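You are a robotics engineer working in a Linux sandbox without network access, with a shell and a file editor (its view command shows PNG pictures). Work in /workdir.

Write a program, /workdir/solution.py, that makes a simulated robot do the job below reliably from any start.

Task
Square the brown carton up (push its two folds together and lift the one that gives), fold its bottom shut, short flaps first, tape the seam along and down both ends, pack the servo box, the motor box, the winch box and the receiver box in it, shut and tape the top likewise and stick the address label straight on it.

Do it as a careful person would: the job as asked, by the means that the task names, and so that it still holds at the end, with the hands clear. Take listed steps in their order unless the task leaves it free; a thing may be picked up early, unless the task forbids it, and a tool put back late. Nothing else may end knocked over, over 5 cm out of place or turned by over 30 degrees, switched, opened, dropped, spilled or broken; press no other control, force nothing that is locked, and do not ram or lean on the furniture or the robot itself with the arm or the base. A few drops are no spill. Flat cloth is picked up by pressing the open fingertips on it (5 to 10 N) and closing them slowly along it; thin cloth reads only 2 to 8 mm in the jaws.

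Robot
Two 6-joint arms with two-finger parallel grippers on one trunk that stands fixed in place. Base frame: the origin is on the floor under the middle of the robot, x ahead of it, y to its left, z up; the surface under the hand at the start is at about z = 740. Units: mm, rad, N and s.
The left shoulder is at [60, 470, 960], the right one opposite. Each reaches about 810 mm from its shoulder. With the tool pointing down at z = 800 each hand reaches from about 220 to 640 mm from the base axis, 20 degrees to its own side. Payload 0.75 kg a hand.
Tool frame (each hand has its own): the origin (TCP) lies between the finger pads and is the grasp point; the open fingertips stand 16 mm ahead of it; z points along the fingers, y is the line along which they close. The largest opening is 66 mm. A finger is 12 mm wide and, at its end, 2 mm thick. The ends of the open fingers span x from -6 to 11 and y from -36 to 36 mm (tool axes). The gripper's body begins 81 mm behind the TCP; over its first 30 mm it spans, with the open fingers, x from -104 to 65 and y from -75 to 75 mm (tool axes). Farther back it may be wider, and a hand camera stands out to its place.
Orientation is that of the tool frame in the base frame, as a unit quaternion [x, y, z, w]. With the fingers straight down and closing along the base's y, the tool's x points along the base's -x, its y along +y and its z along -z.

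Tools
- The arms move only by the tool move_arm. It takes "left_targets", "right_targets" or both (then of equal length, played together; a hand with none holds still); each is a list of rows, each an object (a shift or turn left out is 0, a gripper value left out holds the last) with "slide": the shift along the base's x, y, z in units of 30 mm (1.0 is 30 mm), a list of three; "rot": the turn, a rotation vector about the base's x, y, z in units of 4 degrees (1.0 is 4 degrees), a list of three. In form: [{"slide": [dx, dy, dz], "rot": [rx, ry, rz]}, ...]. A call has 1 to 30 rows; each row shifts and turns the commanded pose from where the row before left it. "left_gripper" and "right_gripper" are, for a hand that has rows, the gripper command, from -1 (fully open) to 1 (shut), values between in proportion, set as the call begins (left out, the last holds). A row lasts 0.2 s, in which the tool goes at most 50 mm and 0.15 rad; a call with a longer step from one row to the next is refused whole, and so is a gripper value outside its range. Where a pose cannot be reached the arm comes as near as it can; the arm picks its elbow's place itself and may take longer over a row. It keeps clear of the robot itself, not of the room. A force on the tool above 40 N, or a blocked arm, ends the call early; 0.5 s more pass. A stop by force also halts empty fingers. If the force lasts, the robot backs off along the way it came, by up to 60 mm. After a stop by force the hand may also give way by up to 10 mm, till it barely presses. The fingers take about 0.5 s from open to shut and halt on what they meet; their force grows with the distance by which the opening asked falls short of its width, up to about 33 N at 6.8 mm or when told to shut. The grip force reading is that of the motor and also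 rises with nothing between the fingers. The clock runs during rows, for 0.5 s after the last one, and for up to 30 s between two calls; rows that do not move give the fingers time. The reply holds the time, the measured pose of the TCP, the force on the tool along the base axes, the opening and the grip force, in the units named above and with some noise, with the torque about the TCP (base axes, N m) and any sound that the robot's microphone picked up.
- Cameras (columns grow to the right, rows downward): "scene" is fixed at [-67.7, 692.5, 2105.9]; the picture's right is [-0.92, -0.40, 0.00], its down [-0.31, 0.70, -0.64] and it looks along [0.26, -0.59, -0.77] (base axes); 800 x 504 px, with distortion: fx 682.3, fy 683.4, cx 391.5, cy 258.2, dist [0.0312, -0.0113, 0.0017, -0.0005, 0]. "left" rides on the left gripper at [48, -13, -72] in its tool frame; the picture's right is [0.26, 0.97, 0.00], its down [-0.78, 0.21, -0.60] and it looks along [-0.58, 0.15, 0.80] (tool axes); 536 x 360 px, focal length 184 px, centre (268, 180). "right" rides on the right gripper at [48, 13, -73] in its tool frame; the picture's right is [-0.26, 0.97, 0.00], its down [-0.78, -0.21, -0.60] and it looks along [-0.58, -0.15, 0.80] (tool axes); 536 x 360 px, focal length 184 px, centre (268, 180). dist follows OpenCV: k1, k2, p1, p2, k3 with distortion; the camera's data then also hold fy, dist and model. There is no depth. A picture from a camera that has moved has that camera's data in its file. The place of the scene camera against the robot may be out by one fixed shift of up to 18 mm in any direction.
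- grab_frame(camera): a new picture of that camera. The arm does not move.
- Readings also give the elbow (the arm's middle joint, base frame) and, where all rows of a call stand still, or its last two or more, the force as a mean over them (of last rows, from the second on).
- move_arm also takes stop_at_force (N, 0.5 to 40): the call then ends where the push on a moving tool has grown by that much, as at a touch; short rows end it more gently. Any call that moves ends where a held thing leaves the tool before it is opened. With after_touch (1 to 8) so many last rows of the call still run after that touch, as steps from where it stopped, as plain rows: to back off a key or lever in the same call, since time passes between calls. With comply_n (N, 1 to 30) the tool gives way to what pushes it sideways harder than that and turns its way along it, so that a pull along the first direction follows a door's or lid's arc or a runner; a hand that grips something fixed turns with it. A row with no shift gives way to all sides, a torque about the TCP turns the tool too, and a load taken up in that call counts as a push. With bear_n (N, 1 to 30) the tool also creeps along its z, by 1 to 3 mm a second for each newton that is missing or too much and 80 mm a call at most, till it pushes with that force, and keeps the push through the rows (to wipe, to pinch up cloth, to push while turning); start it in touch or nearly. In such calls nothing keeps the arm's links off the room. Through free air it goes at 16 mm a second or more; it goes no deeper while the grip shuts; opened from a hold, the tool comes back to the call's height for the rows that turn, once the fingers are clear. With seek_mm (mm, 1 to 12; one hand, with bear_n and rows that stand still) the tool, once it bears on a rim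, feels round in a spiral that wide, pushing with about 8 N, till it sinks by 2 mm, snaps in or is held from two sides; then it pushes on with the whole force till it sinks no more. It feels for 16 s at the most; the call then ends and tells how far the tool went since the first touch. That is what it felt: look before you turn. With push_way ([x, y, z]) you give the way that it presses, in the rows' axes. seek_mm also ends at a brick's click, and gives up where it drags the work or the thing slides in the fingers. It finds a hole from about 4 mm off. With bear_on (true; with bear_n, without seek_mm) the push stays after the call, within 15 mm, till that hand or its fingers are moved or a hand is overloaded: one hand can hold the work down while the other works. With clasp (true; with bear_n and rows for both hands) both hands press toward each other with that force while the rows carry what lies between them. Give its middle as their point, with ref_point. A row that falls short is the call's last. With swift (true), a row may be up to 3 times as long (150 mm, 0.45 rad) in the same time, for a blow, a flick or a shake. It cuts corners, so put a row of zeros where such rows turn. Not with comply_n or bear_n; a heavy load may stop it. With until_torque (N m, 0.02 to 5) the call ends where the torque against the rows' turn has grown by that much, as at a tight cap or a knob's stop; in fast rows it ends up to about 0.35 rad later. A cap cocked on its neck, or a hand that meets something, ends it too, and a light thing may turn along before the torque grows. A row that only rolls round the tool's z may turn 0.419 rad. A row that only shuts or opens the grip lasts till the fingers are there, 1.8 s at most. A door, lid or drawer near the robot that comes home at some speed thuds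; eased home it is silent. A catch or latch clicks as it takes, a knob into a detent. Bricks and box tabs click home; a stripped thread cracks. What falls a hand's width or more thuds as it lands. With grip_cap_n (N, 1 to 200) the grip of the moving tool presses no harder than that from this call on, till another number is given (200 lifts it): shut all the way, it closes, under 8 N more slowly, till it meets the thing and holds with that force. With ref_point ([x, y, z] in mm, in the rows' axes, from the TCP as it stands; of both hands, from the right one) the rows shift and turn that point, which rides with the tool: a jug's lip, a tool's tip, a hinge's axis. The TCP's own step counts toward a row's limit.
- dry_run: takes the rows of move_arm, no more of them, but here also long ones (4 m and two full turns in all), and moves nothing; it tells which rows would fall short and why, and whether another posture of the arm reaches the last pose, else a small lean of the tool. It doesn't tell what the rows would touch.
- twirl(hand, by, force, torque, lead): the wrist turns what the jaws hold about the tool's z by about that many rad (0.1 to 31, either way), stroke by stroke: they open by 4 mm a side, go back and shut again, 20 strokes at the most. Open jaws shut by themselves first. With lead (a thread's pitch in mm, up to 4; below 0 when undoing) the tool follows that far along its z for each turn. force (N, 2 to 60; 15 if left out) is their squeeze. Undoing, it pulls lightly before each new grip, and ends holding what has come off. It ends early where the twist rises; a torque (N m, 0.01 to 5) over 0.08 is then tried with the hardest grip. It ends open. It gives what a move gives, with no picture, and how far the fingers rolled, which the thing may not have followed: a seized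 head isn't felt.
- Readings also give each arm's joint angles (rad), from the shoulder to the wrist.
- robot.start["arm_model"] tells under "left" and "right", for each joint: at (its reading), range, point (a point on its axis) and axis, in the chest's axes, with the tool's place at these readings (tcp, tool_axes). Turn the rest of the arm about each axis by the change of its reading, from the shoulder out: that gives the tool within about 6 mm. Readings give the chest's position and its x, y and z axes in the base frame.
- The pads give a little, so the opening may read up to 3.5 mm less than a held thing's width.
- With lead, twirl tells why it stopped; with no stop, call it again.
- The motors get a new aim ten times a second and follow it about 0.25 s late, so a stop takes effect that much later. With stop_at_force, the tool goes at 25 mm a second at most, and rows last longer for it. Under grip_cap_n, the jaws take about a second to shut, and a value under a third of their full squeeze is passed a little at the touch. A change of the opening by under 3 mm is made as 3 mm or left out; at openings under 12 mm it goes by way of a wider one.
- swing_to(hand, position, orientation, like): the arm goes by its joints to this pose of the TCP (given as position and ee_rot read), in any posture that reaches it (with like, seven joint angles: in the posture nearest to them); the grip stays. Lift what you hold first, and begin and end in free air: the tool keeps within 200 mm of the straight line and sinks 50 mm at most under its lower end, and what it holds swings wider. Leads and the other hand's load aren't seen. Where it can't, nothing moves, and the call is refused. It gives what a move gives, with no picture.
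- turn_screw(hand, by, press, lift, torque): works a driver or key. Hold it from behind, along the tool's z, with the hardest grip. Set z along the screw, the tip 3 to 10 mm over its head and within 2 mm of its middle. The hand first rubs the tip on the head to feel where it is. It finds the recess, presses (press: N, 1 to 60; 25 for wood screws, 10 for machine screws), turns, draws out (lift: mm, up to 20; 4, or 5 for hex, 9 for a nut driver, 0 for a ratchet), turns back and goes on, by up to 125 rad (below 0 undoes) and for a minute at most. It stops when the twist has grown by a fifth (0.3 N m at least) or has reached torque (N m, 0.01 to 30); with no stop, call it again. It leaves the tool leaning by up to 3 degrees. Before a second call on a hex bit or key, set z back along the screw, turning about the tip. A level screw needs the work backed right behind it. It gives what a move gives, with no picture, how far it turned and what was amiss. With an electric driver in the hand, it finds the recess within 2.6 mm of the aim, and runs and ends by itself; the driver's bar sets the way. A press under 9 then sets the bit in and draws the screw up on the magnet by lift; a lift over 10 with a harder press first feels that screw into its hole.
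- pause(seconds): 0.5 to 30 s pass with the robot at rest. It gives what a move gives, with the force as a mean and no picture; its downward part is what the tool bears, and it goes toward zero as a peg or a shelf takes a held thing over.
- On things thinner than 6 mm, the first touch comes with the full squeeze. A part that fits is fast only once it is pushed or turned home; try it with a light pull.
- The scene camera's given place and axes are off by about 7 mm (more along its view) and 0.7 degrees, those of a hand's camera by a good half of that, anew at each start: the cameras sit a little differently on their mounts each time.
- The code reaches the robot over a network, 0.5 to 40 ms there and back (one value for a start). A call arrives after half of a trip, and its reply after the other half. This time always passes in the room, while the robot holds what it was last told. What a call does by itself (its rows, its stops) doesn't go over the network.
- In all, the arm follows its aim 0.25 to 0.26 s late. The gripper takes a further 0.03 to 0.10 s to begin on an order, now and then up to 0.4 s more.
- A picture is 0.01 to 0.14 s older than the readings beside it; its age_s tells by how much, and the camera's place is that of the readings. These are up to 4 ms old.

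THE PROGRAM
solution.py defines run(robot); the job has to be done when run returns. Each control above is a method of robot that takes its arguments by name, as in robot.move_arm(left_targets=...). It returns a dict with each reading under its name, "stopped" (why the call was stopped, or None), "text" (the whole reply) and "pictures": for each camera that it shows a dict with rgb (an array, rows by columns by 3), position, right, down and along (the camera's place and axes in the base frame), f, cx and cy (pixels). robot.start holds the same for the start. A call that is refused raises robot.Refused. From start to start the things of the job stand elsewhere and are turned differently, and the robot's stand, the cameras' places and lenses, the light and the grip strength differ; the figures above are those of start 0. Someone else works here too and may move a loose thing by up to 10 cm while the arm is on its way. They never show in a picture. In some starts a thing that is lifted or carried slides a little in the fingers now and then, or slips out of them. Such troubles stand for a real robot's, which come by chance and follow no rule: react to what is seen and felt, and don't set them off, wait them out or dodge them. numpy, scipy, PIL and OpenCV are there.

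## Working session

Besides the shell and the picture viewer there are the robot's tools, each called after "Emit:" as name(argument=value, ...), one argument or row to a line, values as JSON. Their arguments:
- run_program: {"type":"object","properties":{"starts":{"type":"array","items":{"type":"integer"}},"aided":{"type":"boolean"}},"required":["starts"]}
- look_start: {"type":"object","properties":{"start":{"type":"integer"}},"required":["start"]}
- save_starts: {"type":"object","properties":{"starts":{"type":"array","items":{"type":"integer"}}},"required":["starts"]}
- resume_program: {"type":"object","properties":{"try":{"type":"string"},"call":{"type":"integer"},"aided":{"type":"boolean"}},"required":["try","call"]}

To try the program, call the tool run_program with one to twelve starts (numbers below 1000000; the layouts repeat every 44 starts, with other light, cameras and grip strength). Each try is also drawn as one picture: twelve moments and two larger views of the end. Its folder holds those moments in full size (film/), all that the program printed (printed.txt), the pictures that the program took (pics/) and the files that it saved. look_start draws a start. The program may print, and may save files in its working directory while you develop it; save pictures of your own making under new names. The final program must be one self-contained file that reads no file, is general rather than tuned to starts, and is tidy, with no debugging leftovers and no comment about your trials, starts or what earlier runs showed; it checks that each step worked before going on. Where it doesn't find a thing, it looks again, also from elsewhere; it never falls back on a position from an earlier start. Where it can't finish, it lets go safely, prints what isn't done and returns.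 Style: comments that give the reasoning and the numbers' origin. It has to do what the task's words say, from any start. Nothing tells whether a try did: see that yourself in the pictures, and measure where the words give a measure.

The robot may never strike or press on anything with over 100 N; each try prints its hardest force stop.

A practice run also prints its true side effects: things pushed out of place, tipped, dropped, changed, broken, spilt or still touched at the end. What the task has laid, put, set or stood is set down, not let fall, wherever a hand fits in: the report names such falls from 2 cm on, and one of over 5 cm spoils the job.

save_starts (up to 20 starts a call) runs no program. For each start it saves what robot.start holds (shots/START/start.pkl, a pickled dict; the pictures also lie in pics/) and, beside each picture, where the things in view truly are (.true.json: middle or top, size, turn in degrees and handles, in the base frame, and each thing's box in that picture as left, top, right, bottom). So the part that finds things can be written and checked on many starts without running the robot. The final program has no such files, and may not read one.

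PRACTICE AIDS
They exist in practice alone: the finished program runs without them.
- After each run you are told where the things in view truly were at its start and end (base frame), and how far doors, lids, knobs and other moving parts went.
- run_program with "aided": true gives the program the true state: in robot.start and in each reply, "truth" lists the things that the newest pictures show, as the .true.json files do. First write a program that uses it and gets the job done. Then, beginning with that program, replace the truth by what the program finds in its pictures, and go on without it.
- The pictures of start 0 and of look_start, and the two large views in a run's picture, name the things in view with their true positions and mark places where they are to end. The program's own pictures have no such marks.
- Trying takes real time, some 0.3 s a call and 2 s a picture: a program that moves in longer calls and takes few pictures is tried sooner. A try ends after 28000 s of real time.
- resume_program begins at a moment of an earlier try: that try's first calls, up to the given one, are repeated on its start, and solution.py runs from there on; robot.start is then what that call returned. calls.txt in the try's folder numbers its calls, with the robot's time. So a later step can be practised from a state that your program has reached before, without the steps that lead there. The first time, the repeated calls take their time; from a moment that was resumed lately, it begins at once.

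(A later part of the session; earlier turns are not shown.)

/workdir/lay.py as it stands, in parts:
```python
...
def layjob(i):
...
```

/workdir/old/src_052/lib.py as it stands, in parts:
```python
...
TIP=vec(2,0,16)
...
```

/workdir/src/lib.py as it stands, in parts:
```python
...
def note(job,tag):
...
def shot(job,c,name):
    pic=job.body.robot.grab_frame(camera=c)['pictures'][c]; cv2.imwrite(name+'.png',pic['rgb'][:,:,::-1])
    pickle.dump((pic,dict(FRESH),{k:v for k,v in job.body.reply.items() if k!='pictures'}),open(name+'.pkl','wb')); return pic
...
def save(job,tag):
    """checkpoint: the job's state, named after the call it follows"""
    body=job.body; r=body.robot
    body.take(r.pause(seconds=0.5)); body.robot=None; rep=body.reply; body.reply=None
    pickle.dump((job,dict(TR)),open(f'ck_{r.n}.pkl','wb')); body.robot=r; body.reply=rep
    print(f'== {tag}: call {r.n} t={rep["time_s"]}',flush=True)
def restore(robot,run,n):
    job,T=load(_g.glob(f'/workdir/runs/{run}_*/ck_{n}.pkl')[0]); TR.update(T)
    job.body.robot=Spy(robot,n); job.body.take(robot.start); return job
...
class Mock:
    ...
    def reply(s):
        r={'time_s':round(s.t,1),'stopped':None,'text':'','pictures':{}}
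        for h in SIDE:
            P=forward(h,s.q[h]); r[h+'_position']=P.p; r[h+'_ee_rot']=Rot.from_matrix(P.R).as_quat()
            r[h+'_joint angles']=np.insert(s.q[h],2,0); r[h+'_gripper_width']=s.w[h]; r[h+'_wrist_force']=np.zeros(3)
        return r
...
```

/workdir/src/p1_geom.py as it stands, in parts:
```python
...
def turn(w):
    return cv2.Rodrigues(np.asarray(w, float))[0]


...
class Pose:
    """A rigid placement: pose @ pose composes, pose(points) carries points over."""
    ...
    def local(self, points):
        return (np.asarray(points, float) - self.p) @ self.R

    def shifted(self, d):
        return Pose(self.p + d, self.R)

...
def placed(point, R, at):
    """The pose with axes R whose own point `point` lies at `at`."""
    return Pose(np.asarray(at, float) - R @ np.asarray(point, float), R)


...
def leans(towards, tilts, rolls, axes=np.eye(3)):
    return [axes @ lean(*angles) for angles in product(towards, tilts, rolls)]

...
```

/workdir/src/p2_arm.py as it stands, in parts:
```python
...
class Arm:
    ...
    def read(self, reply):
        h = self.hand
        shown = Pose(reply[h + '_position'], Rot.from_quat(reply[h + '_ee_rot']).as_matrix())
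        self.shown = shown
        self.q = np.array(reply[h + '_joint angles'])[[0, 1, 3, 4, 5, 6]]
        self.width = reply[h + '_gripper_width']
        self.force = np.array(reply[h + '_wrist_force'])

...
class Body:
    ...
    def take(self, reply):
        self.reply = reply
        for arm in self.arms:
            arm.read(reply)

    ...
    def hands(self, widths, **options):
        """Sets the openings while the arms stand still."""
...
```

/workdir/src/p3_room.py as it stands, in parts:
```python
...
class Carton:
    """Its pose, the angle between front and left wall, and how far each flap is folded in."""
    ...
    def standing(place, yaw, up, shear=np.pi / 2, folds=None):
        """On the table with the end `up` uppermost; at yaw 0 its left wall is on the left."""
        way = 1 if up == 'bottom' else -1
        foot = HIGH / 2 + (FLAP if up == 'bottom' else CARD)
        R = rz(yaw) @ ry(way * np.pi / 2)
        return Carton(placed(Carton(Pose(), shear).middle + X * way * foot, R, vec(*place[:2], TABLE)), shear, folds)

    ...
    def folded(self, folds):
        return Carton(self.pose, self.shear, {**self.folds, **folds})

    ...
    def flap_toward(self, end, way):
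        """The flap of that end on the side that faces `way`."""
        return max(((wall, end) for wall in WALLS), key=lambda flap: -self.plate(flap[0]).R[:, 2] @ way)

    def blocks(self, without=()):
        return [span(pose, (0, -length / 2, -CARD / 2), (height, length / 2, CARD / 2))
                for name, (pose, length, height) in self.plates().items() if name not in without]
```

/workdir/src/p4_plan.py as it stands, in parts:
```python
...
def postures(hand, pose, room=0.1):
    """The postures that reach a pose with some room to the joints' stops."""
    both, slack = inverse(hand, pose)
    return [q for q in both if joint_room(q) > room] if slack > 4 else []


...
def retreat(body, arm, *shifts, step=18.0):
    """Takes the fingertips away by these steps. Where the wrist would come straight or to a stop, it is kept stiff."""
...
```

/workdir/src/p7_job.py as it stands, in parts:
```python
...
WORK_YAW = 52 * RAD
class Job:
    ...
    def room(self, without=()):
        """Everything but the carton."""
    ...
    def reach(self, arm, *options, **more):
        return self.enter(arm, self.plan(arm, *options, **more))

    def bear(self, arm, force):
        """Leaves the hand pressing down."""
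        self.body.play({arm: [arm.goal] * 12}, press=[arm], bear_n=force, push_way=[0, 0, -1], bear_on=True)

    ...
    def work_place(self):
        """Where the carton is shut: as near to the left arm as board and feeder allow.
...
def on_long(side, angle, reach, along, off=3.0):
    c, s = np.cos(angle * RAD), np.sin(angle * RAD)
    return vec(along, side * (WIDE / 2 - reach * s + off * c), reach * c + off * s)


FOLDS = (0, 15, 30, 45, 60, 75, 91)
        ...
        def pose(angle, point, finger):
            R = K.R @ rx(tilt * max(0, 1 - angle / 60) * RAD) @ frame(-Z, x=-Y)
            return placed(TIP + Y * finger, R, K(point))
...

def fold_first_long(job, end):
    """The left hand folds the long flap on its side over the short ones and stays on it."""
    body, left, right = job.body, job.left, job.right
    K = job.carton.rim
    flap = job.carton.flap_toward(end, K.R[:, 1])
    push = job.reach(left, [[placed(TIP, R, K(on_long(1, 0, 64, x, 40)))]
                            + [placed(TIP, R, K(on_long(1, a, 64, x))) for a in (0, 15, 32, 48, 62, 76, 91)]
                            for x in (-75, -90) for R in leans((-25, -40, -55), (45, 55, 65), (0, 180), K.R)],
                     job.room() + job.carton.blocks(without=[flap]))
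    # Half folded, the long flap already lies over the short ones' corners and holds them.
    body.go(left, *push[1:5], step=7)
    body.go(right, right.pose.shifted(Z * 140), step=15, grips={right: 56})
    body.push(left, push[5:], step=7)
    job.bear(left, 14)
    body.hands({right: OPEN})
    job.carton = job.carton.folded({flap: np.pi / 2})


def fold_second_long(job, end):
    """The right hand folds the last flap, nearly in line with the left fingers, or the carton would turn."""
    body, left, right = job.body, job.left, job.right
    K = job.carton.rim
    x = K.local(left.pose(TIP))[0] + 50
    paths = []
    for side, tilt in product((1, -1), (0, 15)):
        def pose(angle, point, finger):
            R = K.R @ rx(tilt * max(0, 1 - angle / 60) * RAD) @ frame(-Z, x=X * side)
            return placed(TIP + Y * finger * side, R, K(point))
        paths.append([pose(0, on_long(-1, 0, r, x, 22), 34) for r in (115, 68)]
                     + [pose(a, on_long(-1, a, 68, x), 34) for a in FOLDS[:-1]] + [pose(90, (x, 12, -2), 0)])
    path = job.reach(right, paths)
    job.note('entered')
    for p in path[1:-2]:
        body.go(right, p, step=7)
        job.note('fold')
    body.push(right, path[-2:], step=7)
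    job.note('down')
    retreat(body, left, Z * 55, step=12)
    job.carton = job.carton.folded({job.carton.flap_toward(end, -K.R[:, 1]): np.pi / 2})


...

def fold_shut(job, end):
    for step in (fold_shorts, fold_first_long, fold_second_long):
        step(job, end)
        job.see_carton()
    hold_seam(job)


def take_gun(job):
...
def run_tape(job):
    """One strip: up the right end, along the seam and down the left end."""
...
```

```bash
cd /workdir; cat src/lib.py; cat solution.py
```

```text
# development loader and harness: all parts in one namespace
import glob as _g, os as _o, pickle, time, sys, re as _re, copy as _copy
for _f in sorted(_g.glob('/workdir/src/p[0-9]*.py')):
    exec(compile(open(_f).read(), _f, 'exec'), globals())
np.set_printoptions(precision=1, suppress=True, linewidth=170)
OFFS={1:{'right':[-0.83,1.17,-1.28,1.17,2.34,-2.11],'left':[-1.23,-0.33,-0.03,2.79,0.33,0.36]},
      5:{'right':[-0.73,-1.26,1.22,2.45,-1.4,1.3],'left':[0.54,0.81,-0.94,-2.27,0.45,-0.82]}}
def I(v): return str(np.round(v).astype(int).tolist()).replace(' ','')
def load(f): return pickle.load(open(f,'rb'))
TR={}; FRESH={}
class Spy:
    """counts calls, keeps the truth, prints odd lines"""
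    def __init__(s,robot,n=0): s.r=robot; s.n=n; s.start=robot.start; s.Refused=robot.Refused; s.see(robot.start)
    def see(s,r):
        FRESH.clear(); FRESH.update({t['name']:t for t in r.get('truth',[])}); TR.update(FRESH)
    def __getattr__(s,k):
        def f(**a):
            s.n+=1; r=getattr(s.r,k)(**a); s.see(r)
            if k!='grab_frame':
                for l in r.get('text','').split('\n'):
                    if l.startswith('stopped'): l=l[:75]+' L%s R%s'%(np.round(r['left_wrist_force']),np.round(r['right_wrist_force']))
                    if l.strip() and not l.startswith(('left','right','chest','time_s','stops so far')): print(f'   >>{s.n}',l[:200],flush=True)
            return r
        return f
def tfit(T):
    W={n.split()[2]:t for n,t in T.items() if n.endswith('wall')}
    th=[t['now'] if w!='back' else 180-t['now'] for w,t in W.items()]
    th=(th[0] if th else TR['brown carton left wall']['now'])*RAD
    folds={(w,e):TR.get(f'brown carton {w} {e} flap',{'now':0})['now']*RAD for w in WALLS for e in ('top','bottom')}
    pl=Carton(Pose(),th,folds).plates(); A=[];B=[]
    for n,t in T.items():
        k=n.split()[2:]
        if n=='brown carton': key='front'
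        elif n.endswith('wall'): key=k[0]
        elif n.endswith('flap'): key=(k[0],k[1])
        else: continue
        p,l,h=pl[key]; A.append(p([h/2,0,0])); B.append(t['centre'])
    A=np.array(A);B=np.array(B,float)
    if th<10*RAD: return Carton(tpose(TR['brown carton'],740),th,folds)
    R=Rot.align_vectors(B-B.mean(0),A-A.mean(0))[0].as_matrix()
    return Carton(Pose(B.mean(0)-R@A.mean(0),R),th,folds)
def tpose(t,z=None):
    c=np.array(t['centre'],float)
    if z is not None: c[2]=z
    return Pose(c,rz((t['yaw']+90)*RAD))
def tblock(t): return Block(tpose(t),np.array(t['size'])[[1,0,2]])
def tall(job):
    T={}
    for c in ('scene','right','left'):
        job.body.robot.grab_frame(camera=c); T.update(FRESH)
        if sum(n.endswith('flap') for n in T)>=7: break
    return T
def cs(c): return f"C{I(c.middle)} yaw {c.yaw/RAD:.0f} pitch {np.arcsin(np.clip(-c.pose.R[2,0],-1,1))/RAD:.0f} W{c.shear/RAD:.0f} "+' '.join(f'{k[0][0]}{k[1][0]}={v/RAD:.0f}' for k,v in c.folds.items() if abs(v)>1.5*RAD)
def true_carton(job):
    job.carton=tfit(tall(job)); print('  see',cs(job.carton),flush=True)
def note(job,tag):
    s=f'  {job.body.robot.n} {tag}'
    job.body.robot.grab_frame(camera='scene'); t=FRESH.get('red tape gun')
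    if job.gun_held and t:
        K=job.carton.rim; c=K.local(t['centre']); d=c-K.local(t['handles'][0])
        gx=unit(ry(np.arctan2(16.7,93))@d); gy=np.cross(-Y,gx)
        s+=f" roller {(c+141.5*gx-50.5*gy).round()} beta {np.arctan2(-gx[2],gx[0])/RAD:.0f}"
    K=job.carton.rim if abs(job.carton.pose.R[2,0])>.9 else Pose()
    for a in job.body.arms: s+=f" {a.hand[0].upper()}{I(K.local(a.pose(TIP)))} F{I(a.force@K.R)}"
    if sum(n.startswith('brown carton') for n in FRESH)>=4: s+=' '+cs(tfit(FRESH))
    print(s,flush=True)
Job.note=note
def unlean(R):
    z=R[:,2]; az=np.arctan2(z[1],z[0])/RAD; t=np.arccos(np.clip(-z[2],-1,1))/RAD; M=lean(az,t,0).T@R
    return round(az),round(t),round(np.arctan2(M[1,0],M[0,0])/RAD)
LOUD=False
_enter=Job.enter
def _ent(job,arm,plan):
    r=plan; print('  ',arm.hand,'room',round(r[2]),unlean(r[0][0].R),'slack',round(min(inverse(arm.hand,p)[1] for p in r[0])),'q5',round(r[1][4],1),flush=True); return _enter(job,arm,plan)
Job.enter=_ent
_choose=choose
def choose(body,arm,*a,**k):
    t=time.time(); r=_choose(body,arm,*a,**k)
    if LOUD: print('  ',arm.hand,'room',round(r[2]),unlean(r[0][0].R),'slack',round(min(inverse(arm.hand,p)[1] for p in r[0])),'q5',round(r[1][4],1),f'{time.time()-t:.1f}s',flush=True)
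    return r
def shot(job,c,name):
    pic=job.body.robot.grab_frame(camera=c)['pictures'][c]; cv2.imwrite(name+'.png',pic['rgb'][:,:,::-1])
    pickle.dump((pic,dict(FRESH),{k:v for k,v in job.body.reply.items() if k!='pictures'}),open(name+'.pkl','wb')); return pic
def campose(pic): return Pose(pic['position'],np.column_stack([pic['right'],pic['down'],pic['along']]))
def rectify(pic,cam,plane,x0,x1,y0,y1,s=3,step=20):
    u,v=np.meshgrid(np.arange(x0,x1,1/s),np.arange(y1,y0,-1/s))
    P=cam.local(plane(np.stack([u,v,0*u],-1)))
    z=np.where(P[...,2]>1,P[...,2],1e-3)
    m=cv2.remap(np.ascontiguousarray(pic['rgb'][:,:,::-1]),(pic['f']*P[...,0]/z+pic['cx']).astype('f4'),(pic['f']*P[...,1]/z+pic['cy']).astype('f4'),cv2.INTER_CUBIC)
    o=m.copy()
    for x in range(int(np.ceil(x0/step))*step,int(x1),step): cv2.line(o,(int((x-x0)*s),0),(int((x-x0)*s),9999),(0,255,0),1); cv2.putText(m,str(x),(int((x-x0)*s),12),0,.4,(0,255,255))
    for y in range(int(np.ceil(y0/step))*step,int(y1),step): cv2.line(o,(0,int((y1-y)*s)),(9999,int((y1-y)*s)),(0,255,0),1); cv2.putText(m,str(y),(0,int((y1-y)*s)),0,.4,(0,255,255))
    return cv2.addWeighted(m,.8,o,.2,0)
def save(job,tag):
    """checkpoint: the job's state, named after the call it follows"""
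    body=job.body; r=body.robot
    body.take(r.pause(seconds=0.5)); body.robot=None; rep=body.reply; body.reply=None
    pickle.dump((job,dict(TR)),open(f'ck_{r.n}.pkl','wb')); body.robot=r; body.reply=rep
    print(f'== {tag}: call {r.n} t={rep["time_s"]}',flush=True)
def restore(robot,run,n):
    job,T=load(_g.glob(f'/workdir/runs/{run}_*/ck_{n}.pkl')[0]); TR.update(T)
    job.body.robot=Spy(robot,n); job.body.take(robot.start); return job
GOODS=('servo','motor','winch','receiver')
def truejob(robot,start=1):
    job=Job(Spy(robot))
    for a in job.body.arms: a.offset=np.array(OFFS[start][a.hand])*RAD; a.goal=a.pose
    TR.setdefault('red tape gun',dict(centre=[467,-516,769],yaw=4))
    t=TR['red tape gun']; job.gun=Pose(t['centre'],rz(t['yaw']*RAD))
    job.board=tblock(TR['goods board']); job.label=tpose(TR['address label'])
    job.goods={n:tblock(TR[n+' box']) for n in GOODS}; job.carton=Carton(tpose(TR['brown carton'],740),2*RAD)
    return job
class Mock:
    """kinematic stand-in: perfect tracking, no physics"""
    class Refused(Exception): pass
    def __init__(s,q=None):
        s.q={'left':vec(0.981,0.712,0.579,0,1.866,0.977),'right':vec(0.206,0.126,1.677,0,1.349,0.202)}
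        LEAD[:]=0; s.q.update(q or {}); s.w={'left':66.,'right':66.}; s.t=0; s.n=0; s.start=s.reply(); s.shut=0
    def reply(s):
        r={'time_s':round(s.t,1),'stopped':None,'text':'','pictures':{}}
        for h in SIDE:
            P=forward(h,s.q[h]); r[h+'_position']=P.p; r[h+'_ee_rot']=Rot.from_matrix(P.R).as_quat()
            r[h+'_joint angles']=np.insert(s.q[h],2,0); r[h+'_gripper_width']=s.w[h]; r[h+'_wrist_force']=np.zeros(3)
        return r
    def move_arm(s,**k):
        s.n+=1
        for h in SIDE:
            rows=k.get(h+'_targets') or []
            P=forward(h,s.q[h])
            for row in rows:
                P=Pose(P.p+30*np.array(row.get('slide',[0,0,0])),turn(4*RAD*np.array(row.get('rot',[0,0,0]),float))@P.R)
                s.q[h]=follow(h,P,s.q[h])
                if joint_room(s.q[h])<0 or inverse(h,P)[1]<0: print('  MOCK: out of reach',h,P.p,s.q[h].round(2))
            if h+'_gripper' in k: s.w[h]=max(s.shut if h=='right' else 0,(1-k[h+'_gripper'])*33)
        s.t+=.5+.2*max(len(k.get(h+'_targets') or []) for h in SIDE)
        return s.reply()
    def pause(s,seconds): s.t+=seconds; return s.reply()
def mockjob(cx,cy,dc=(0,0,0),dg=(20,-405,8)):
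    job=Job(Mock()); job.label=Pose([cx+124,cy+230,815]); B=Pose([cx-55,cy+255,744.5])
    job.board=Block(B,(190,200,9)); job.gun=Pose([cx+dg[0],cy+dg[1],769],rz(dg[2]*RAD))
    job.goods={n:Block(B@Pose([x,y,4.5+s[2]/2]),s) for n,x,y,s in (('servo',-47,50,(48,66,32)),('motor',-47,-50,(44,68,40)),('winch',47,50,(46,64,36)),('receiver',47,-50,(44,60,24)))}
    job.carton=Carton(Pose([cx+dc[0],cy+dc[1],740],rz(dc[2]*RAD)),2*RAD)
    Job.see_carton=lambda s:None; Job.note=lambda s,t:None
    return job
def why(hand,q,width,blocks,minr=6,load=None):
    B=arm_balls(hand,q,width,load); B=B[B[:,3]>minr]; out=[]
    for i,k in enumerate(blocks):
        d=k.distance(B[:,:3])-B[:,3]; j=d.argmin(); out.append((round(d[j]),i,forward(hand,q).local(B[j,:3]).round().tolist()))
    return sorted(out,key=lambda o:o[0])[:2]
import sys; sys.path.insert(0,'/workdir/src'); from lib import *
import traceback
Job.see_carton=true_carton
def run(robot):
    job=restore(robot,'068',117)
    try:
        fold_shorts(job,'bottom'); job.see_carton(); save(job,'shorts')
        fold_first_long(job,'bottom'); job.see_carton(); save(job,'first'); job.note('first')
        fold_second_long(job,'bottom'); job.see_carton(); save(job,'second')
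    except Trouble as e: print('TROUBLE',e,[f.line for f in traceback.extract_tb(e.__traceback__)[:3]])
```

```bash
cd /workdir; cat runs/038_start1/solution.py; echo ------; cat old/close2.py; echo -----; cat runs/069_start1/printed.txt; cat runs/038_start1/printed.txt
```

```text
import sys; sys.path.insert(0,'/workdir/src')
from lib import *
for f in ('close1','sq2','close2'): exec(open(f'/workdir/{f}.py').read())
def run(robot):
    b=devbody(robot); L,Rt=b.left,b.right
    RM=room(); longs2(b,tstate(b),'bottom',RM)
------
def longs2(b,st,end,RM):
    L,Rt=b.left,b.right; K=rim(st,end); A=[0,15,30,45,60,75,90]
    b.take(b.robot.move_arm(left_targets=[{'slide':[0,0,0]}]*10,bear_n=14,push_way=[0,0,-1],bear_on=True)); print('L',K.local(L.pose(TIP)),L.force); flaps(b,'bear')
    opts=[]
    for x in (-35,-20):
      for sg in (1,-1):
        for t in (0,10,20):
            RR=K.R@rx(t*RAD)@frame(-Z,x=X*sg); Bf=vec(2,34*np.sign(RR[:,1]@K.R[:,1]),16)
            opts.append([placed(Bf,RR,K(onlong(1,0,115,x,22))),placed(Bf,RR,K(onlong(1,0,68,x,22)))]+[placed(Bf,RR,K(onlong(1,a,68,x))) for a in A[:-1]]+[placed(TIP,K.R@rx(t*RAD)@frame(-Z,x=X*sg),K([x,-12,0]))])
    pr=begin(b,Rt,opts,RM,carton_blocks(*st))
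    b.go(Rt,*pr[1:6],step=7); flaps(b,'r45',b.arms)
    b.go(Rt,*pr[6:],pr[-1].shifted(-Z*3),step=7,press=[Rt]); flaps(b,'r90',b.arms); print('R',K.local(Rt.pose(TIP)))
    b.go(L,L.pose.shifted(Z*50),step=10); b.grip(L,60); st=tstate(b); show('L up',st); K=rim(st,end)
    shut=carton_blocks(st[0],np.pi/2,{(w,end):np.pi/2 for w in WALLS})
    ol=[[placed(TIP,RL,K([-98,0,z])) for z in (35,6)] for az in (0,-15,-30) for t in (35,45,55) for r in (0,180) for RL in [K.R@lean(az,t,r)]]
    pl=begin(b,L,ol,RM+shut)
    b.go(L,pl[1],step=8,within=2)
    b.take(b.robot.move_arm(left_targets=[{'slide':[0,0,0]}]*15,bear_n=12,push_way=[0,0,-1],bear_on=True)); print('L',K.local(L.pose(TIP)),L.force); flaps(b,'hold')
    b.go(Rt,Rt.pose.shifted(Z*100),step=15); show('closed',tstate(b))
-----
   right room 15 (0, 0, -42) slack 105 q5 1.6
   left room 14 (-48, 45, 90) slack 118 q5 0.7
  see C[319,-141,876] yaw 42 pitch 90 W91 lb=96 bt=2 rb=106
== shorts: call 133 t=184.5
   left room 15 (-88, 45, 0) slack 129 q5 0.8
  see C[316,-145,876] yaw 40 pitch 90 W92 lb=90 bt=2 bb=90 rb=90
== first: call 146 t=206.1
  146 first L[-78,12,10] F[5,-2,18] R[-2,-4,114] F[0,2,-3] C[316,-145,876] yaw 40 pitch 90 W92 lb=90 bt=2 bb=90 rb=90
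   right room 9 (40, 15, 90) slack 127 q5 1.3
  149 entered L[-77,12,10] F[4,0,17] R[-29,-75,123] F[-5,9,3] C[316,-145,876] yaw 40 pitch 90 W92 lb=90 bt=2 bb=90 rb=90
  151 fold L[-77,12,10] F[4,-1,17] R[-26,-75,73] F[-1,-1,4] C[316,-145,876] yaw 40 pitch 90 W92 lb=90 bt=2 bb=90 rb=90
  153 fold L[-77,14,9] F[4,-1,17] R[-28,-54,77] F[2,-9,-4] C[317,-145,876] yaw 40 pitch 90 W92 lb=90 bt=2 bb=90 rb=90
  155 fold L[-77,14,9] F[5,-1,17] R[-27,-37,74] F[2,-12,-4] C[322,-140,876] yaw 40 pitch 90 W92 ft=-2 fb=8 lb=90 bt=6 bb=90 rb=90
  157 fold L[-79,12,2] F[3,-2,12] R[-26,-20,65] F[3,-11,-2] C[343,-125,876] yaw 46 pitch 89 W88 fb=4 lt=2 lb=96 bt=12 bb=90 rb=90
  159 fold L[-79,12,-4] F[4,-2,14] R[-28,-6,53] F[4,-14,2] C[349,-120,875] yaw 47 pitch 89 W88 fb=10 lt=3 lb=105 bt=16 bb=90 rb=90
  161 fold L[-77,14,-5] F[6,0,14] R[-27,5,42] F[5,-20,8] C[353,-117,874] yaw 48 pitch 89 W88 ft=-2 fb=19 lt=3 lb=107 bt=18 bb=90 rb=90
   >>163 stopped in row 7 (right hand): the force on the tool passed its limit at 45 L[-1.  3.  1.] R[-6. -8.  3.]
TROUBLE the right hand was stopped ["fold_second_long(job,'bottom'); job.see_carton(); save(job,'second')", 'body.push(right, path[-2:], step=7)', "raise Trouble('the %s hand was stopped' % arm.hand)"]
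L [-77.1 -15.7   8.7] [-1.7 -1.5 16.7]
bear  C[324, -206, 876] y-55 t90 W=91 BB=-3 BT=-3 FB=90 LB=90 RB=90 
   right room 1 (35, 10, 90) 0.1s
r45 l:e=[-2 -6 -2] F=[-1 -8 16] r:e=[ 1 -5 10] F=[15 11  3] C[309, -211, 879] y-61 t90 W=91 BB=34 BT=-4 FB=90 FT=2 LB=90 RB=90 
r90 l:e=[ 1 -5 -2] F=[ 1 -7 18] r:e=[-4 -3 13] F=[ 1 -1  9] C[313, -209, 878] y-61 t90 W=91 BB=77 FB=90 LB=90 RB=90 
R [-19.9 -17.   10.5]
L up C [ 307. -199.  876.] x [0.0, -0.0, -1.0] yaw 25 W 91 fb=86 lt=6 lb=89 bt=-2 bb=76 rb=90
   left room 15 (-65, 35, 0) 0.0s
L [-96.7  -1.2   8.7] [-3.9  2.  17.7]
hold  C[307, -200, 876] y-66 t90 W=91 BB=90 BT=-2 FB=90 LB=90 RB=90 
closed C [ 308. -199.  876.] x [0.0, -0.0, -1.0] yaw 24 W 91 fb=90 lt=6 lb=90 bb=90 rb=90
```

```bash
cd /workdir; ls runs/069_start1 runs/069_start1/film; cat mont.py; tail -25 runs/069_start1/calls.txt
```

```text
runs/069_start1:
calls.txt
ck_133.pkl
ck_146.pkl
film
film.png
pics
printed.txt
solution.py

runs/069_start1/film:
00_108s.png
01_120s.png
02_134s.png
03_150s.png
04_169s.png
05_183s.png
06_196s.png
07_206s.png
08_212s.png
09_214s.png
10_217s.png
11_220s.png
import sys,cv2,numpy as np
# usage: mont.py out cols scale files...
out,cols,sc=sys.argv[1],int(sys.argv[2]),float(sys.argv[3])
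ims=[]
for f in sys.argv[4:]:
    crop=None;rot=False
    if f.endswith('@r'): f=f[:-2];rot=True
    if ':' in f: f,c=f.split(':'); crop=[int(x) for x in c.split(',')]
    m=cv2.imread(f)
    if crop: m=m[crop[1]:crop[3],crop[0]:crop[2]]
    if rot: m=m[::-1,::-1]
    m=cv2.resize(m,None,fx=sc,fy=sc,interpolation=cv2.INTER_CUBIC if sc>1 else cv2.INTER_AREA)
    cv2.putText(m,f.split('/')[-1][:-4],(4,14),0,0.5,(0,255,255),1)
    ims.append(m)
H=max(m.shape[0] for m in ims);W=max(m.shape[1] for m in ims)
rows=(len(ims)+cols-1)//cols
O=np.zeros((rows*H,cols*W,3),np.uint8)
for i,m in enumerate(ims): O[(i//cols)*H:(i//cols)*H+m.shape[0],(i%cols)*W:(i%cols)*W+m.shape[1]]=m
cv2.imwrite(out,O)
139 192.4 s move_arm
140 195.9 s move_arm
141 198.5 s move_arm
142 200.8 s move_arm
143 203.7 s move_arm
144 205.0 s move_arm
145 205.0 s grab_frame
146 206.1 s pause
147 206.1 s grab_frame
148 209.5 s move_arm
149 210.2 s move_arm
150 210.2 s grab_frame
151 212.2 s move_arm
152 212.2 s grab_frame
153 213.3 s move_arm
154 213.3 s grab_frame
155 214.5 s move_arm
156 214.5 s grab_frame
157 215.7 s move_arm
158 215.7 s grab_frame
159 217.0 s move_arm
160 217.0 s grab_frame
161 218.4 s move_arm
162 218.4 s grab_frame
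163 220.4 s move_arm
```

```bash
cd /workdir; python3 -c "
import cv2
print(cv2.imread('runs/069_start1/film/08_212s.png').shape)"; python3 mont.py /tmp/m.png 2 1 runs/069_start1/film/07_206s.png runs/069_start1/film/08_212s.png runs/069_start1/film/09_214s.png runs/069_start1/film/10_217s.png
```

```text
(400, 640, 3)
```

View /tmp/m.png

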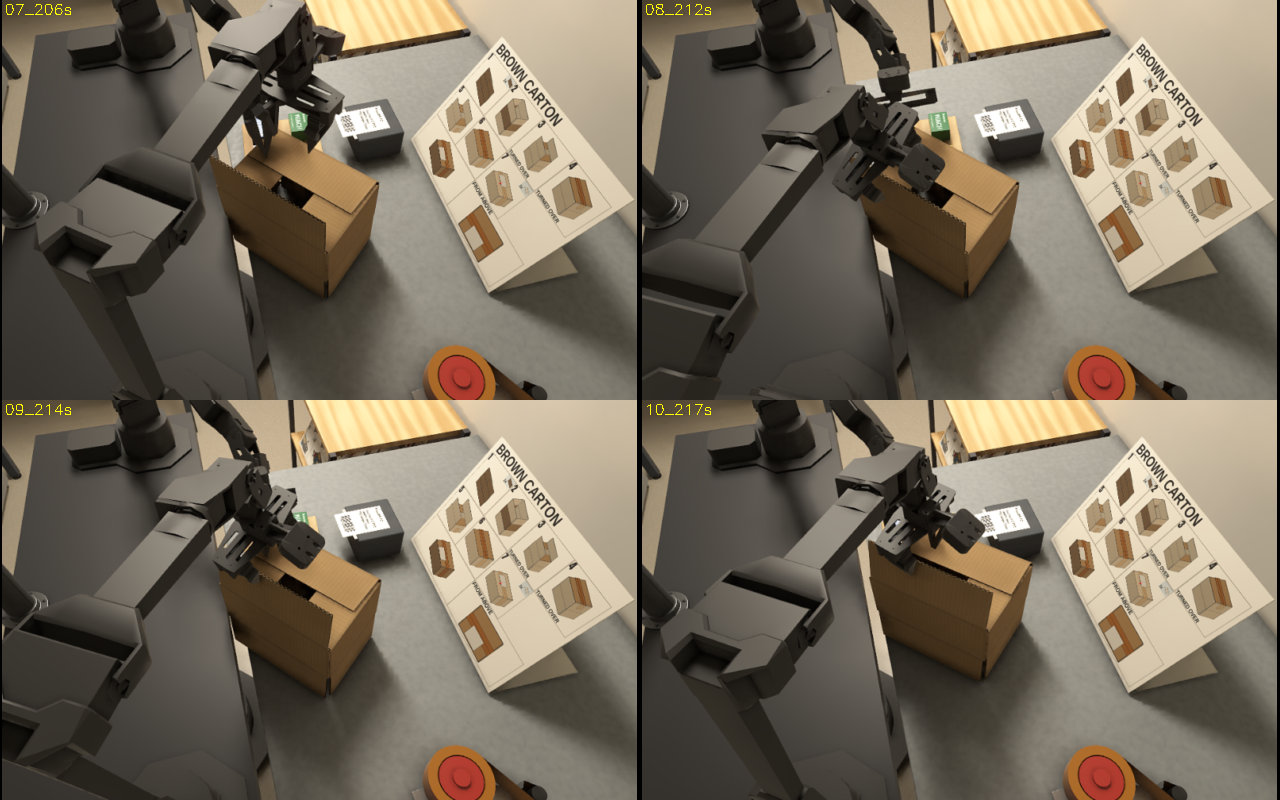

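```bash
cd /workdir
python3 - <<'E'
import re
s=open('src/p7_job.py').read()
a=s.index('def fold_first_long'); b=s.index('def fold_shut')
new='''def fold_first_long(job, end):
    """The upper left finger folds the long flap on its side and stays on it; the lower one backs the wall."""
    body, left, right = job.body, job.left, job.right
    K = job.carton.rim
    flap = job.carton.flap_toward(end, K.R[:, 1])
    paths = []
    for x, R in product((-50, -65), leans((-90, -75, -60), (35, 45), (90, 270), K.R)):
        across = R[:, 1] * np.sign(R[2, 1]) * OPEN
        last = -across @ K.R[:, 1] - CARD
        points = [on_long(1, 0, 64, x, 40)] + [on_long(1, a, min(64, last / np.sin(max(a, 1) * RAD)), x)
                                               for a in (0, 15, 32, 48, 62, 76, 91)]
        paths.append([placed(TIP, R, K(point) - across / 2) for point in points])
    body.hands({left: OPEN})
    push = job.reach(left, paths, job.room() + job.carton.blocks(without=[flap]))
    # Half folded, the long flap already lies over the short ones' corners and holds them.
    body.go(left, *push[1:5], step=7)
    job.note('half')
    body.go(right, right.pose.shifted(Z * 140), step=15, grips={right: 56})
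    body.push(left, push[5:], step=7)
    job.bear(left, 14)
    job.carton = job.carton.folded({flap: np.pi / 2})


def fold_second_long(job, end):
    """The right hand folds the last flap, in line with the left finger at the wall, or the carton would turn."""
    body, left, right = job.body, job.left, job.right
    K = job.carton.rim
    flap = job.carton.flap_toward(end, -K.R[:, 1])
    x = max(-50, K.local(left.pose(TIP))[0])
    body.hands({right: 0})
    path = job.reach(right, [[placed(TIP, R, K(on_long(-1, 0, 70, x, 35)))]
                             + [placed(TIP, R, K(on_long(-1, a, 70 - a / 9, x))) for a in FOLDS]
                             for R in leans((90, 105, 120), (30, 42), (0, 90, 180, 270), K.R)],
                     job.room() + job.carton.blocks(without=[flap]))
    job.note('entered')
    body.push(right, path[1:5], step=7)
    job.note('half')
    body.push(right, path[5:], step=7)
    job.bear(right, 10)
    job.note('down')
    retreat(body, left, K.R @ vec(0, 12, 30), K.R @ vec(0, 50, 50), step=12)
    job.carton = job.carton.folded({flap: np.pi / 2, job.carton.flap_toward(end, K.R[:, 1]): 40 * RAD})


def hold_seam(job, end):
    """One left finger folds the first long flap down again; the other lands on the second one."""
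    body, left, right = job.body, job.left, job.right
    K = job.carton.rim
    flap = job.carton.flap_toward(end, K.R[:, 1])
    points = [on_long(1, a, 56, -98, 5) for a in (10, 35, 55, 72, 90)]
    body.hands({left: 60})
    hold = job.reach(left, [[placed(TIP + Y * 31 * np.sign(R[:, 1] @ K.R[:, 1]), R, K(point)) for point in points]
                            for R in leans((0, -15, -28), (35, 45, 55, 65), (0, 180), K.R)],
                     job.room() + job.carton.blocks(without=[flap]))
    body.push(left, hold[1:], step=7)
    job.bear(left, 16)
    job.note('held')
    retreat(body, right, Z * 30, K.R @ vec(30, -30, 80))
    job.carton = job.carton.folded({flap: np.pi / 2})


'''
s=s[:a]+new+s[b:]
s=s.replace('''    for step in (fold_shorts, fold_first_long, fold_second_long):
        step(job, end)
        job.see_carton()
    hold_seam(job)
''','''    for step in (fold_shorts, fold_first_long, fold_second_long, hold_seam):
        step(job, end)
        job.see_carton()
''')
open('src/p7_job.py','w').write(s)
E
cat k4.py; cat lay.py
```

```text
from lay import *
import traceback
Job.note=lambda *a:None
for i in range(20):
    job,T=layjob(i); print('#',i,end='')
    try: crack_carton(job); job.carton.shear=11*RAD; open_carton(job)
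    except Trouble as e: print('TROUBLE',e)
import json,glob,sys
sys.path.insert(0,'/workdir/src'); from lib import *
def truth(i):
    T={}
    for c in ['scene','left','right']:
        for t in json.load(open(f'/workdir/shots/{i}/pics/000_{c}.true.json'))['things']: T[t['name']]=t
    return T
def layjob(i):
    T=truth(i); lab=T['address label']['centre']; job=mockjob(lab[0]-124,lab[1]-230)
    job.label=tpose(T['address label']); C=None
    if 'brown carton' in T: C=tpose(T['brown carton'],740)
    else:
        t=T['brown carton inside']; C=Pose(t['top'],rz((t['yaw']+90)*RAD))@Pose((44.5,0,-88))
    job.carton=Carton(C,2*RAD)
    if 'goods board' in T: job.board=tblock(T['goods board'])
    for n in GOODS:
        if n+' box' in T: job.goods[n]=tblock(T[n+' box'])
    if 'red tape gun' in T: t=T['red tape gun']; job.gun=Pose(t['centre'],rz(t['yaw']*RAD))
    return job,T
if __name__=='__main__':
  for i in range(20):
    job,T=layjob(i); C=job.carton.pose; B=job.board
    fold=C(np.array([[x,120,4] for x in np.linspace(-135,135,28)]))
    print(i,C.p[:2].round(),round(C.yaw/RAD),'board',C.local(B.pose.p)[:2].round(),round(B.pose.yaw/RAD),'gap',B.distance(fold).min().round(),'feeder',C.local(job.label.p)[:2].round(),'gun',C.local(job.gun.p)[:2].round() if 'red tape gun' in T else None,'dist',np.linalg.norm(C([0,125,0])[:2]-shoulder('left')[:2]).round())
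```

```bash
cd /workdir; cat > k5.py <<'E'
from lay import *
import lib
for i in (1,3,8):
    job,T=layjob(i); print('#',i)
    job.carton=Carton.standing(job.work_place(),WORK_YAW,'bottom')
    for h,p in (('left',(330,200,1080)),('right',(380,-400,1050))):
        job.body.robot.q[h]=postures(h,Pose(p,DOWN))[0]
    job.body.take(job.body.robot.reply())
    try: fold_shut(job,'bottom')
    except Trouble as e: print('TROUBLE',e)
E
python3 k5.py
```

```text
# 1
   right room 15 (52, 25, 0) slack 142 q5 1.1
   left room 13 (-38, 45, 90) slack 78 q5 0.9
   left room 15 (-98, 45, -90) slack 113 q5 0.9
   right room 15 (67, 30, 0) slack 268 q5 0.9
   left room 15 (-66, 35, 0) slack 111 q5 0.7
# 3
   right room 15 (52, 25, 0) slack 127 q5 1.1
   left room 13 (-38, 45, 90) slack 96 q5 0.8
   left room 15 (-98, 45, -90) slack 125 q5 0.9
   right room 15 (67, 30, 0) slack 253 q5 0.8
   left room 15 (-66, 35, 0) slack 127 q5 0.7
# 8
   right room 15 (52, 25, 0) slack 74 q5 1.2
   left room 13 (-38, 45, 90) slack 58 q5 0.8
   left room 15 (-98, 45, -90) slack 55 q5 1.1
   right room 15 (52, 30, 0) slack 215 q5 0.8
   left room 15 (-66, 35, 0) slack 79 q5 0.8
```

```bash
cd /workdir; cat > solution.py <<'E'
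import sys; sys.path.insert(0,'/workdir/src'); from lib import *
import traceback
Job.see_carton=true_carton
def run(robot):
    job=restore(robot,'069',133)
    try:
        fold_first_long(job,'bottom'); job.see_carton(); job.note('first')
        fold_second_long(job,'bottom'); job.see_carton()
        hold_seam(job,'bottom'); job.see_carton(); save(job,'held')
    except Trouble as e: print('TROUBLE',e,[f.line for f in traceback.extract_tb(e.__traceback__)[:3]])
E
```

```text
(no output)
```

Emit:
resume_program(
  try="069_start1",
  call=133,
  aided=true,
)

```text
start 1: the program ran to its end; ended at 240 s after 36 calls; force stops 0; side effects: post carton is still touched; post carton back bottom is still touched; picture: runs/070_start1/film.png
truly, at the start (base frame, mm): brown carton middle [395.0, -148.0, 742.0], turned -90.0 degrees; servo box middle [289.0, 159.0, 765.0], turned -96.0 degrees; brown carton inside top [350.0, -148.0, 828.0], turned -90.0 degrees; motor box middle [279.0, 59.0, 769.0], turned -96.0 degrees; winch box middle [382.0, 149.0, 767.0], turned -96.0 degrees; receiver box middle [372.0, 50.0, 761.0], turned -96.0 degrees; address label middle [519.0, 82.0, 815.0], turned -90.0 degrees; goods board middle [331.0, 104.0, 744.0], turned -96.0 degrees; brown carton back wall middle [395.0, -318.0, 752.0], turned to 178.0 degrees (shut 90.0, open 0.0); brown carton back bottom flap middle [301.0, -318.0, 752.0], turned to 0.0 degrees (shut 90.0, open 0.0); brown carton left wall middle [395.0, -113.0, 749.0], turned to 2.0 degrees (shut 90.0, open 0.0); brown carton front bottom flap middle [301.0, -148.0, 742.0], turned to 0.0 degrees (shut 90.0, open 0.0); brown carton left bottom flap middle [305.0, -113.0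, 749.0], turned to 0.0 degrees (shut 90.0, open 0.0); brown carton right wall middle [395.0, -353.0, 745.0], turned to 2.0 degrees (shut 90.0, open 0.0); brown carton right bottom flap middle [305.0, -353.0, 745.0], turned to -0.0 degrees (shut 90.0, open 0.0); brown carton back top flap middle [489.0, -318.0, 752.0], turned to 0.0 degrees (shut 90.0, open 0.0)
truly, at the end (base frame, mm): brown carton middle [256.0, -203.0, 876.0], turned -47.0 degrees; servo box middle [289.0, 160.0, 765.0], turned -96.0 degrees; brown carton inside top [320.0, -144.0, 921.0], turned -47.0 degrees; motor box middle [278.0, 62.0, 769.0], turned -96.0 degrees; winch box middle [382.0, 150.0, 767.0], turned -96.0 degrees; receiver box middle [372.0, 51.0, 761.0], turned -96.0 degrees; address label middle [519.0, 82.0, 815.0], turned -90.0 degrees; brown carton left bottom flap middle [266.0, -84.0, 923.0], turned to 90.0 degrees (shut 90.0, open 0.0); brown carton left wall middle [236.0, -53.0, 876.0], turned to 91.7 degrees (shut 90.0, open 0.0); brown carton front bottom flap middle [282.0, -180.0, 953.0], turned to 53.4 degrees (shut 90.0, open 0.0); brown carton back bottom flap middle [348.0, -111.0, 927.0], turned to 90.3 degrees (shut 90.0, open 0.0); brown carton back wall middle [380.0, -81.0, 876.0], turned to 88.3 degrees (shut 90.0, open 0.0); brown carton left top flap middle [236.0, -53.0, 786.0], turned to 0.2 degrees (shut 90.0, open 0.0); brown carton right bottom flap middle [371.0, -201.0, 923.0], turned to 90.0 degrees (shut 90.0, open 0.0); brown carton back top flap middle [380.0, -81.0, 783.0], turned to 0.1 degrees (shut 90.0, open 0.0); brown carton front top flap middle [257.0, -202.0, 783.0], turned to 1.5 degrees (shut 90.0, open 0.0)
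truly, parts that move: brown carton back wall turns from 90 (shut) to 0 (open) degrees: 178 at the start, 87.9 to 178 on the way, 88.3 at the end; brown carton back bottom flap turns from 90 (shut) to 0 (open) degrees: 0 at the start, -0.7 to 90.3 on the way, 90.3 at the end; brown carton left wall turns from 90 (shut) to 0 (open) degrees: 2 at the start, 2 to 92.1 on the way, 91.7 at the end; brown carton front bottom flap turns from 90 (shut) to 0 (open) degrees: 0 at the start, -0.9 to 90.3 on the way, 53.4 at the end; brown carton left bottom flap turns from 90 (shut) to 0 (open) degrees: 0 at the start, 0 to 95.7 on the way, 90 at the end; brown carton right wall turns from 90 (shut) to 0 (open) degrees: 2 at the start, 2 to 92.1 on the way, 91.7 at the end; brown carton right bottom flap turns from 90 (shut) to 0 (open) degrees: -0 at the start, -0 to 106.9 on the way, 90 at the end; brown carton back top flap turns from 90 (shut) to 0 (open) degrees: 0 at the start, -0.1 to 2 on the way, 0.1 at the end
   left room 15 (-108, 45, -90) slack 97 q5 1.1
  139 half L[-69,84,21] F[7,6,11] R[2,-11,-29] F[2,0,6] C[316,-143,876] yaw 41 pitch 90 W92 lb=95 bb=33 rb=107
  see C[316,-142,878] yaw 42 pitch 89 W92 lb=90 bb=90 rb=90
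  146 first L[-73,71,-20] F[9,7,17] R[0,-8,113] F[0,1,-3] C[316,-142,878] yaw 42 pitch 89 W92 lb=90 bb=90 rb=90
   right room 15 (72, 30, 0) slack 255 q5 0.8
  152 entered L[-72,72,-20] F[5,7,16] R[-51,-120,69] F[3,-6,-5] C[316,-142,878] yaw 42 pitch 89 W92 lb=90 bb=90 rb=90
  154 half L[-73,72,-20] F[4,6,16] R[-52,-42,48] F[2,-13,1] C[317,-142,877] yaw 42 pitch 89 W92 fb=44 lb=90 bb=90 rb=90
  157 down L[-72,72,-20] F[5,6,18] R[-51,-21,4] F[3,-8,15] C[317,-142,877] yaw 42 pitch 90 W92 fb=90 lb=90 bb=90 rb=90
  see C[320,-140,876] yaw 43 pitch 90 W92 fb=90 lb=90 bt=2 bb=53 rb=90
   left room 15 (-75, 35, 0) slack 138 q5 0.7
  165 held L[-103,2,8] F[-5,3,20] R[-52,-22,5] F[3,-5,15] C[320,-140,876] yaw 43 pitch 90 W92 fb=90 lb=90 bt=2 bb=90 rb=90
  see C[318,-142,876] yaw 43 pitch 90 W92 fb=53 lb=90 bb=90 rb=90
== held: call 169 t=240.2
```

```bash
cd /workdir; python3 - <<'E'
s=open('src/p7_job.py').read()
old=s[s.index("    points = [on_long(1, a, 56, -98, 5)"):s.index("    body.push(left, hold[1:], step=7)")]
new='''    paths = []
    for R in leans((0, -12, -24), (35, 45, 55, 65), (0, 180), K.R):
        across = R[:, 1] * np.sign(R[:, 1] @ K.R[:, 1]) * 62
        x = -97 + across @ K.R[:, 0]
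        paths.append([placed(TIP, R, K(on_long(1, a, 56, x, 5)) - across / 2) for a in (20, 40, 56, 72, 90)])
    body.hands({left: 60})
    hold = job.reach(left, paths, job.room() + job.carton.blocks(without=[flap]))
'''
s=s.replace(old,new).replace('40 * RAD})','52 * RAD})')
open('src/p7_job.py','w').write(s)
E
cat > k5.py <<'E'
from lay import *
import lib
for i in (1,3,8):
    job,T=layjob(i); print('#',i)
    job.carton=Carton.standing(job.work_place(),WORK_YAW if i>1 else 43*RAD,'bottom')
    for h,p in (('left',(330,200,1080)),('right',(380,-400,1050))):
        job.body.robot.q[h]=postures(h,Pose(p,DOWN))[0]
    job.body.take(job.body.robot.reply())
    try:
        fold_shut(job,'bottom'); job.body.robot.shut=22; take_gun(job); run_tape(job)
    except Trouble as e: print('TROUBLE',e)
E
python3 k5.py; grep -n "" runs/070_start1/calls.txt | sed -n 156,170p
```

```text
# 1
   right room 15 (43, 25, 0) slack 145 q5 1.0
   left room 13 (-47, 45, 90) slack 99 q5 0.7
   left room 15 (-107, 45, -90) slack 81 q5 1.1
   right room 15 (73, 30, 0) slack 259 q5 0.9
   left room 15 (-47, 35, 180) slack 95 q5 0.8
   right room 15 (43, 90, 40) slack 247 q5 -1.2
   left room 9 (-107, 55, 0) slack 79 q5 1.0
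# 3
   right room 15 (52, 25, 0) slack 127 q5 1.1
   left room 13 (-38, 45, 90) slack 96 q5 0.8
   left room 15 (-98, 45, -90) slack 125 q5 0.9
   right room 15 (67, 30, 0) slack 253 q5 0.8
   left room 15 (-50, 35, -180) slack 104 q5 0.8
   right room 15 (52, 90, 40) slack 190 q5 -1.2
   left room 9 (-113, 55, 0) slack 103 q5 1.0
# 8
   right room 15 (52, 25, 0) slack 74 q5 1.2
   left room 13 (-38, 45, 90) slack 58 q5 0.8
   left room 15 (-98, 45, -90) slack 55 q5 1.1
   right room 15 (52, 30, 0) slack 215 q5 0.8
   left room 13 (-62, 45, 0) slack 90 q5 0.6
   right room 15 (52, 90, 40) slack 98 q5 -1.1
   left room 9 (-98, 55, 0) slack 69 q5 0.9
156:156 219.9 s move_arm
157:157 222.9 s move_arm
158:158 222.9 s grab_frame
159:159 225.8 s move_arm
160:160 225.8 s grab_frame
161:161 227.0 s move_arm
162:162 230.4 s move_arm
163:163 231.1 s move_arm
164:164 234.2 s move_arm
165:165 237.2 s move_arm
166:166 237.2 s grab_frame
167:167 239.1 s move_arm
168:168 239.2 s grab_frame
169:169 240.2 s pause
```

```bash
cd /workdir; cat > solution.py <<'E'
import sys; sys.path.insert(0,'/workdir/src'); from lib import *
import traceback
Job.see_carton=true_carton
def run(robot):
    job=restore(robot,'069',133)
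    try:
        fold_first_long(job,'bottom'); job.see_carton()
        fold_second_long(job,'bottom'); job.see_carton(); save(job,'second')
        hold_seam(job,'bottom'); job.see_carton(); save(job,'held')
        take_gun(job); save(job,'gun')
        run_tape(job); job.see_carton(); save(job,'taped'); shot(job,'scene','end')
    except Trouble as e: print('TROUBLE',e,[f.line for f in traceback.extract_tb(e.__traceback__)[:3]])
E
```

```text
(no output)
```

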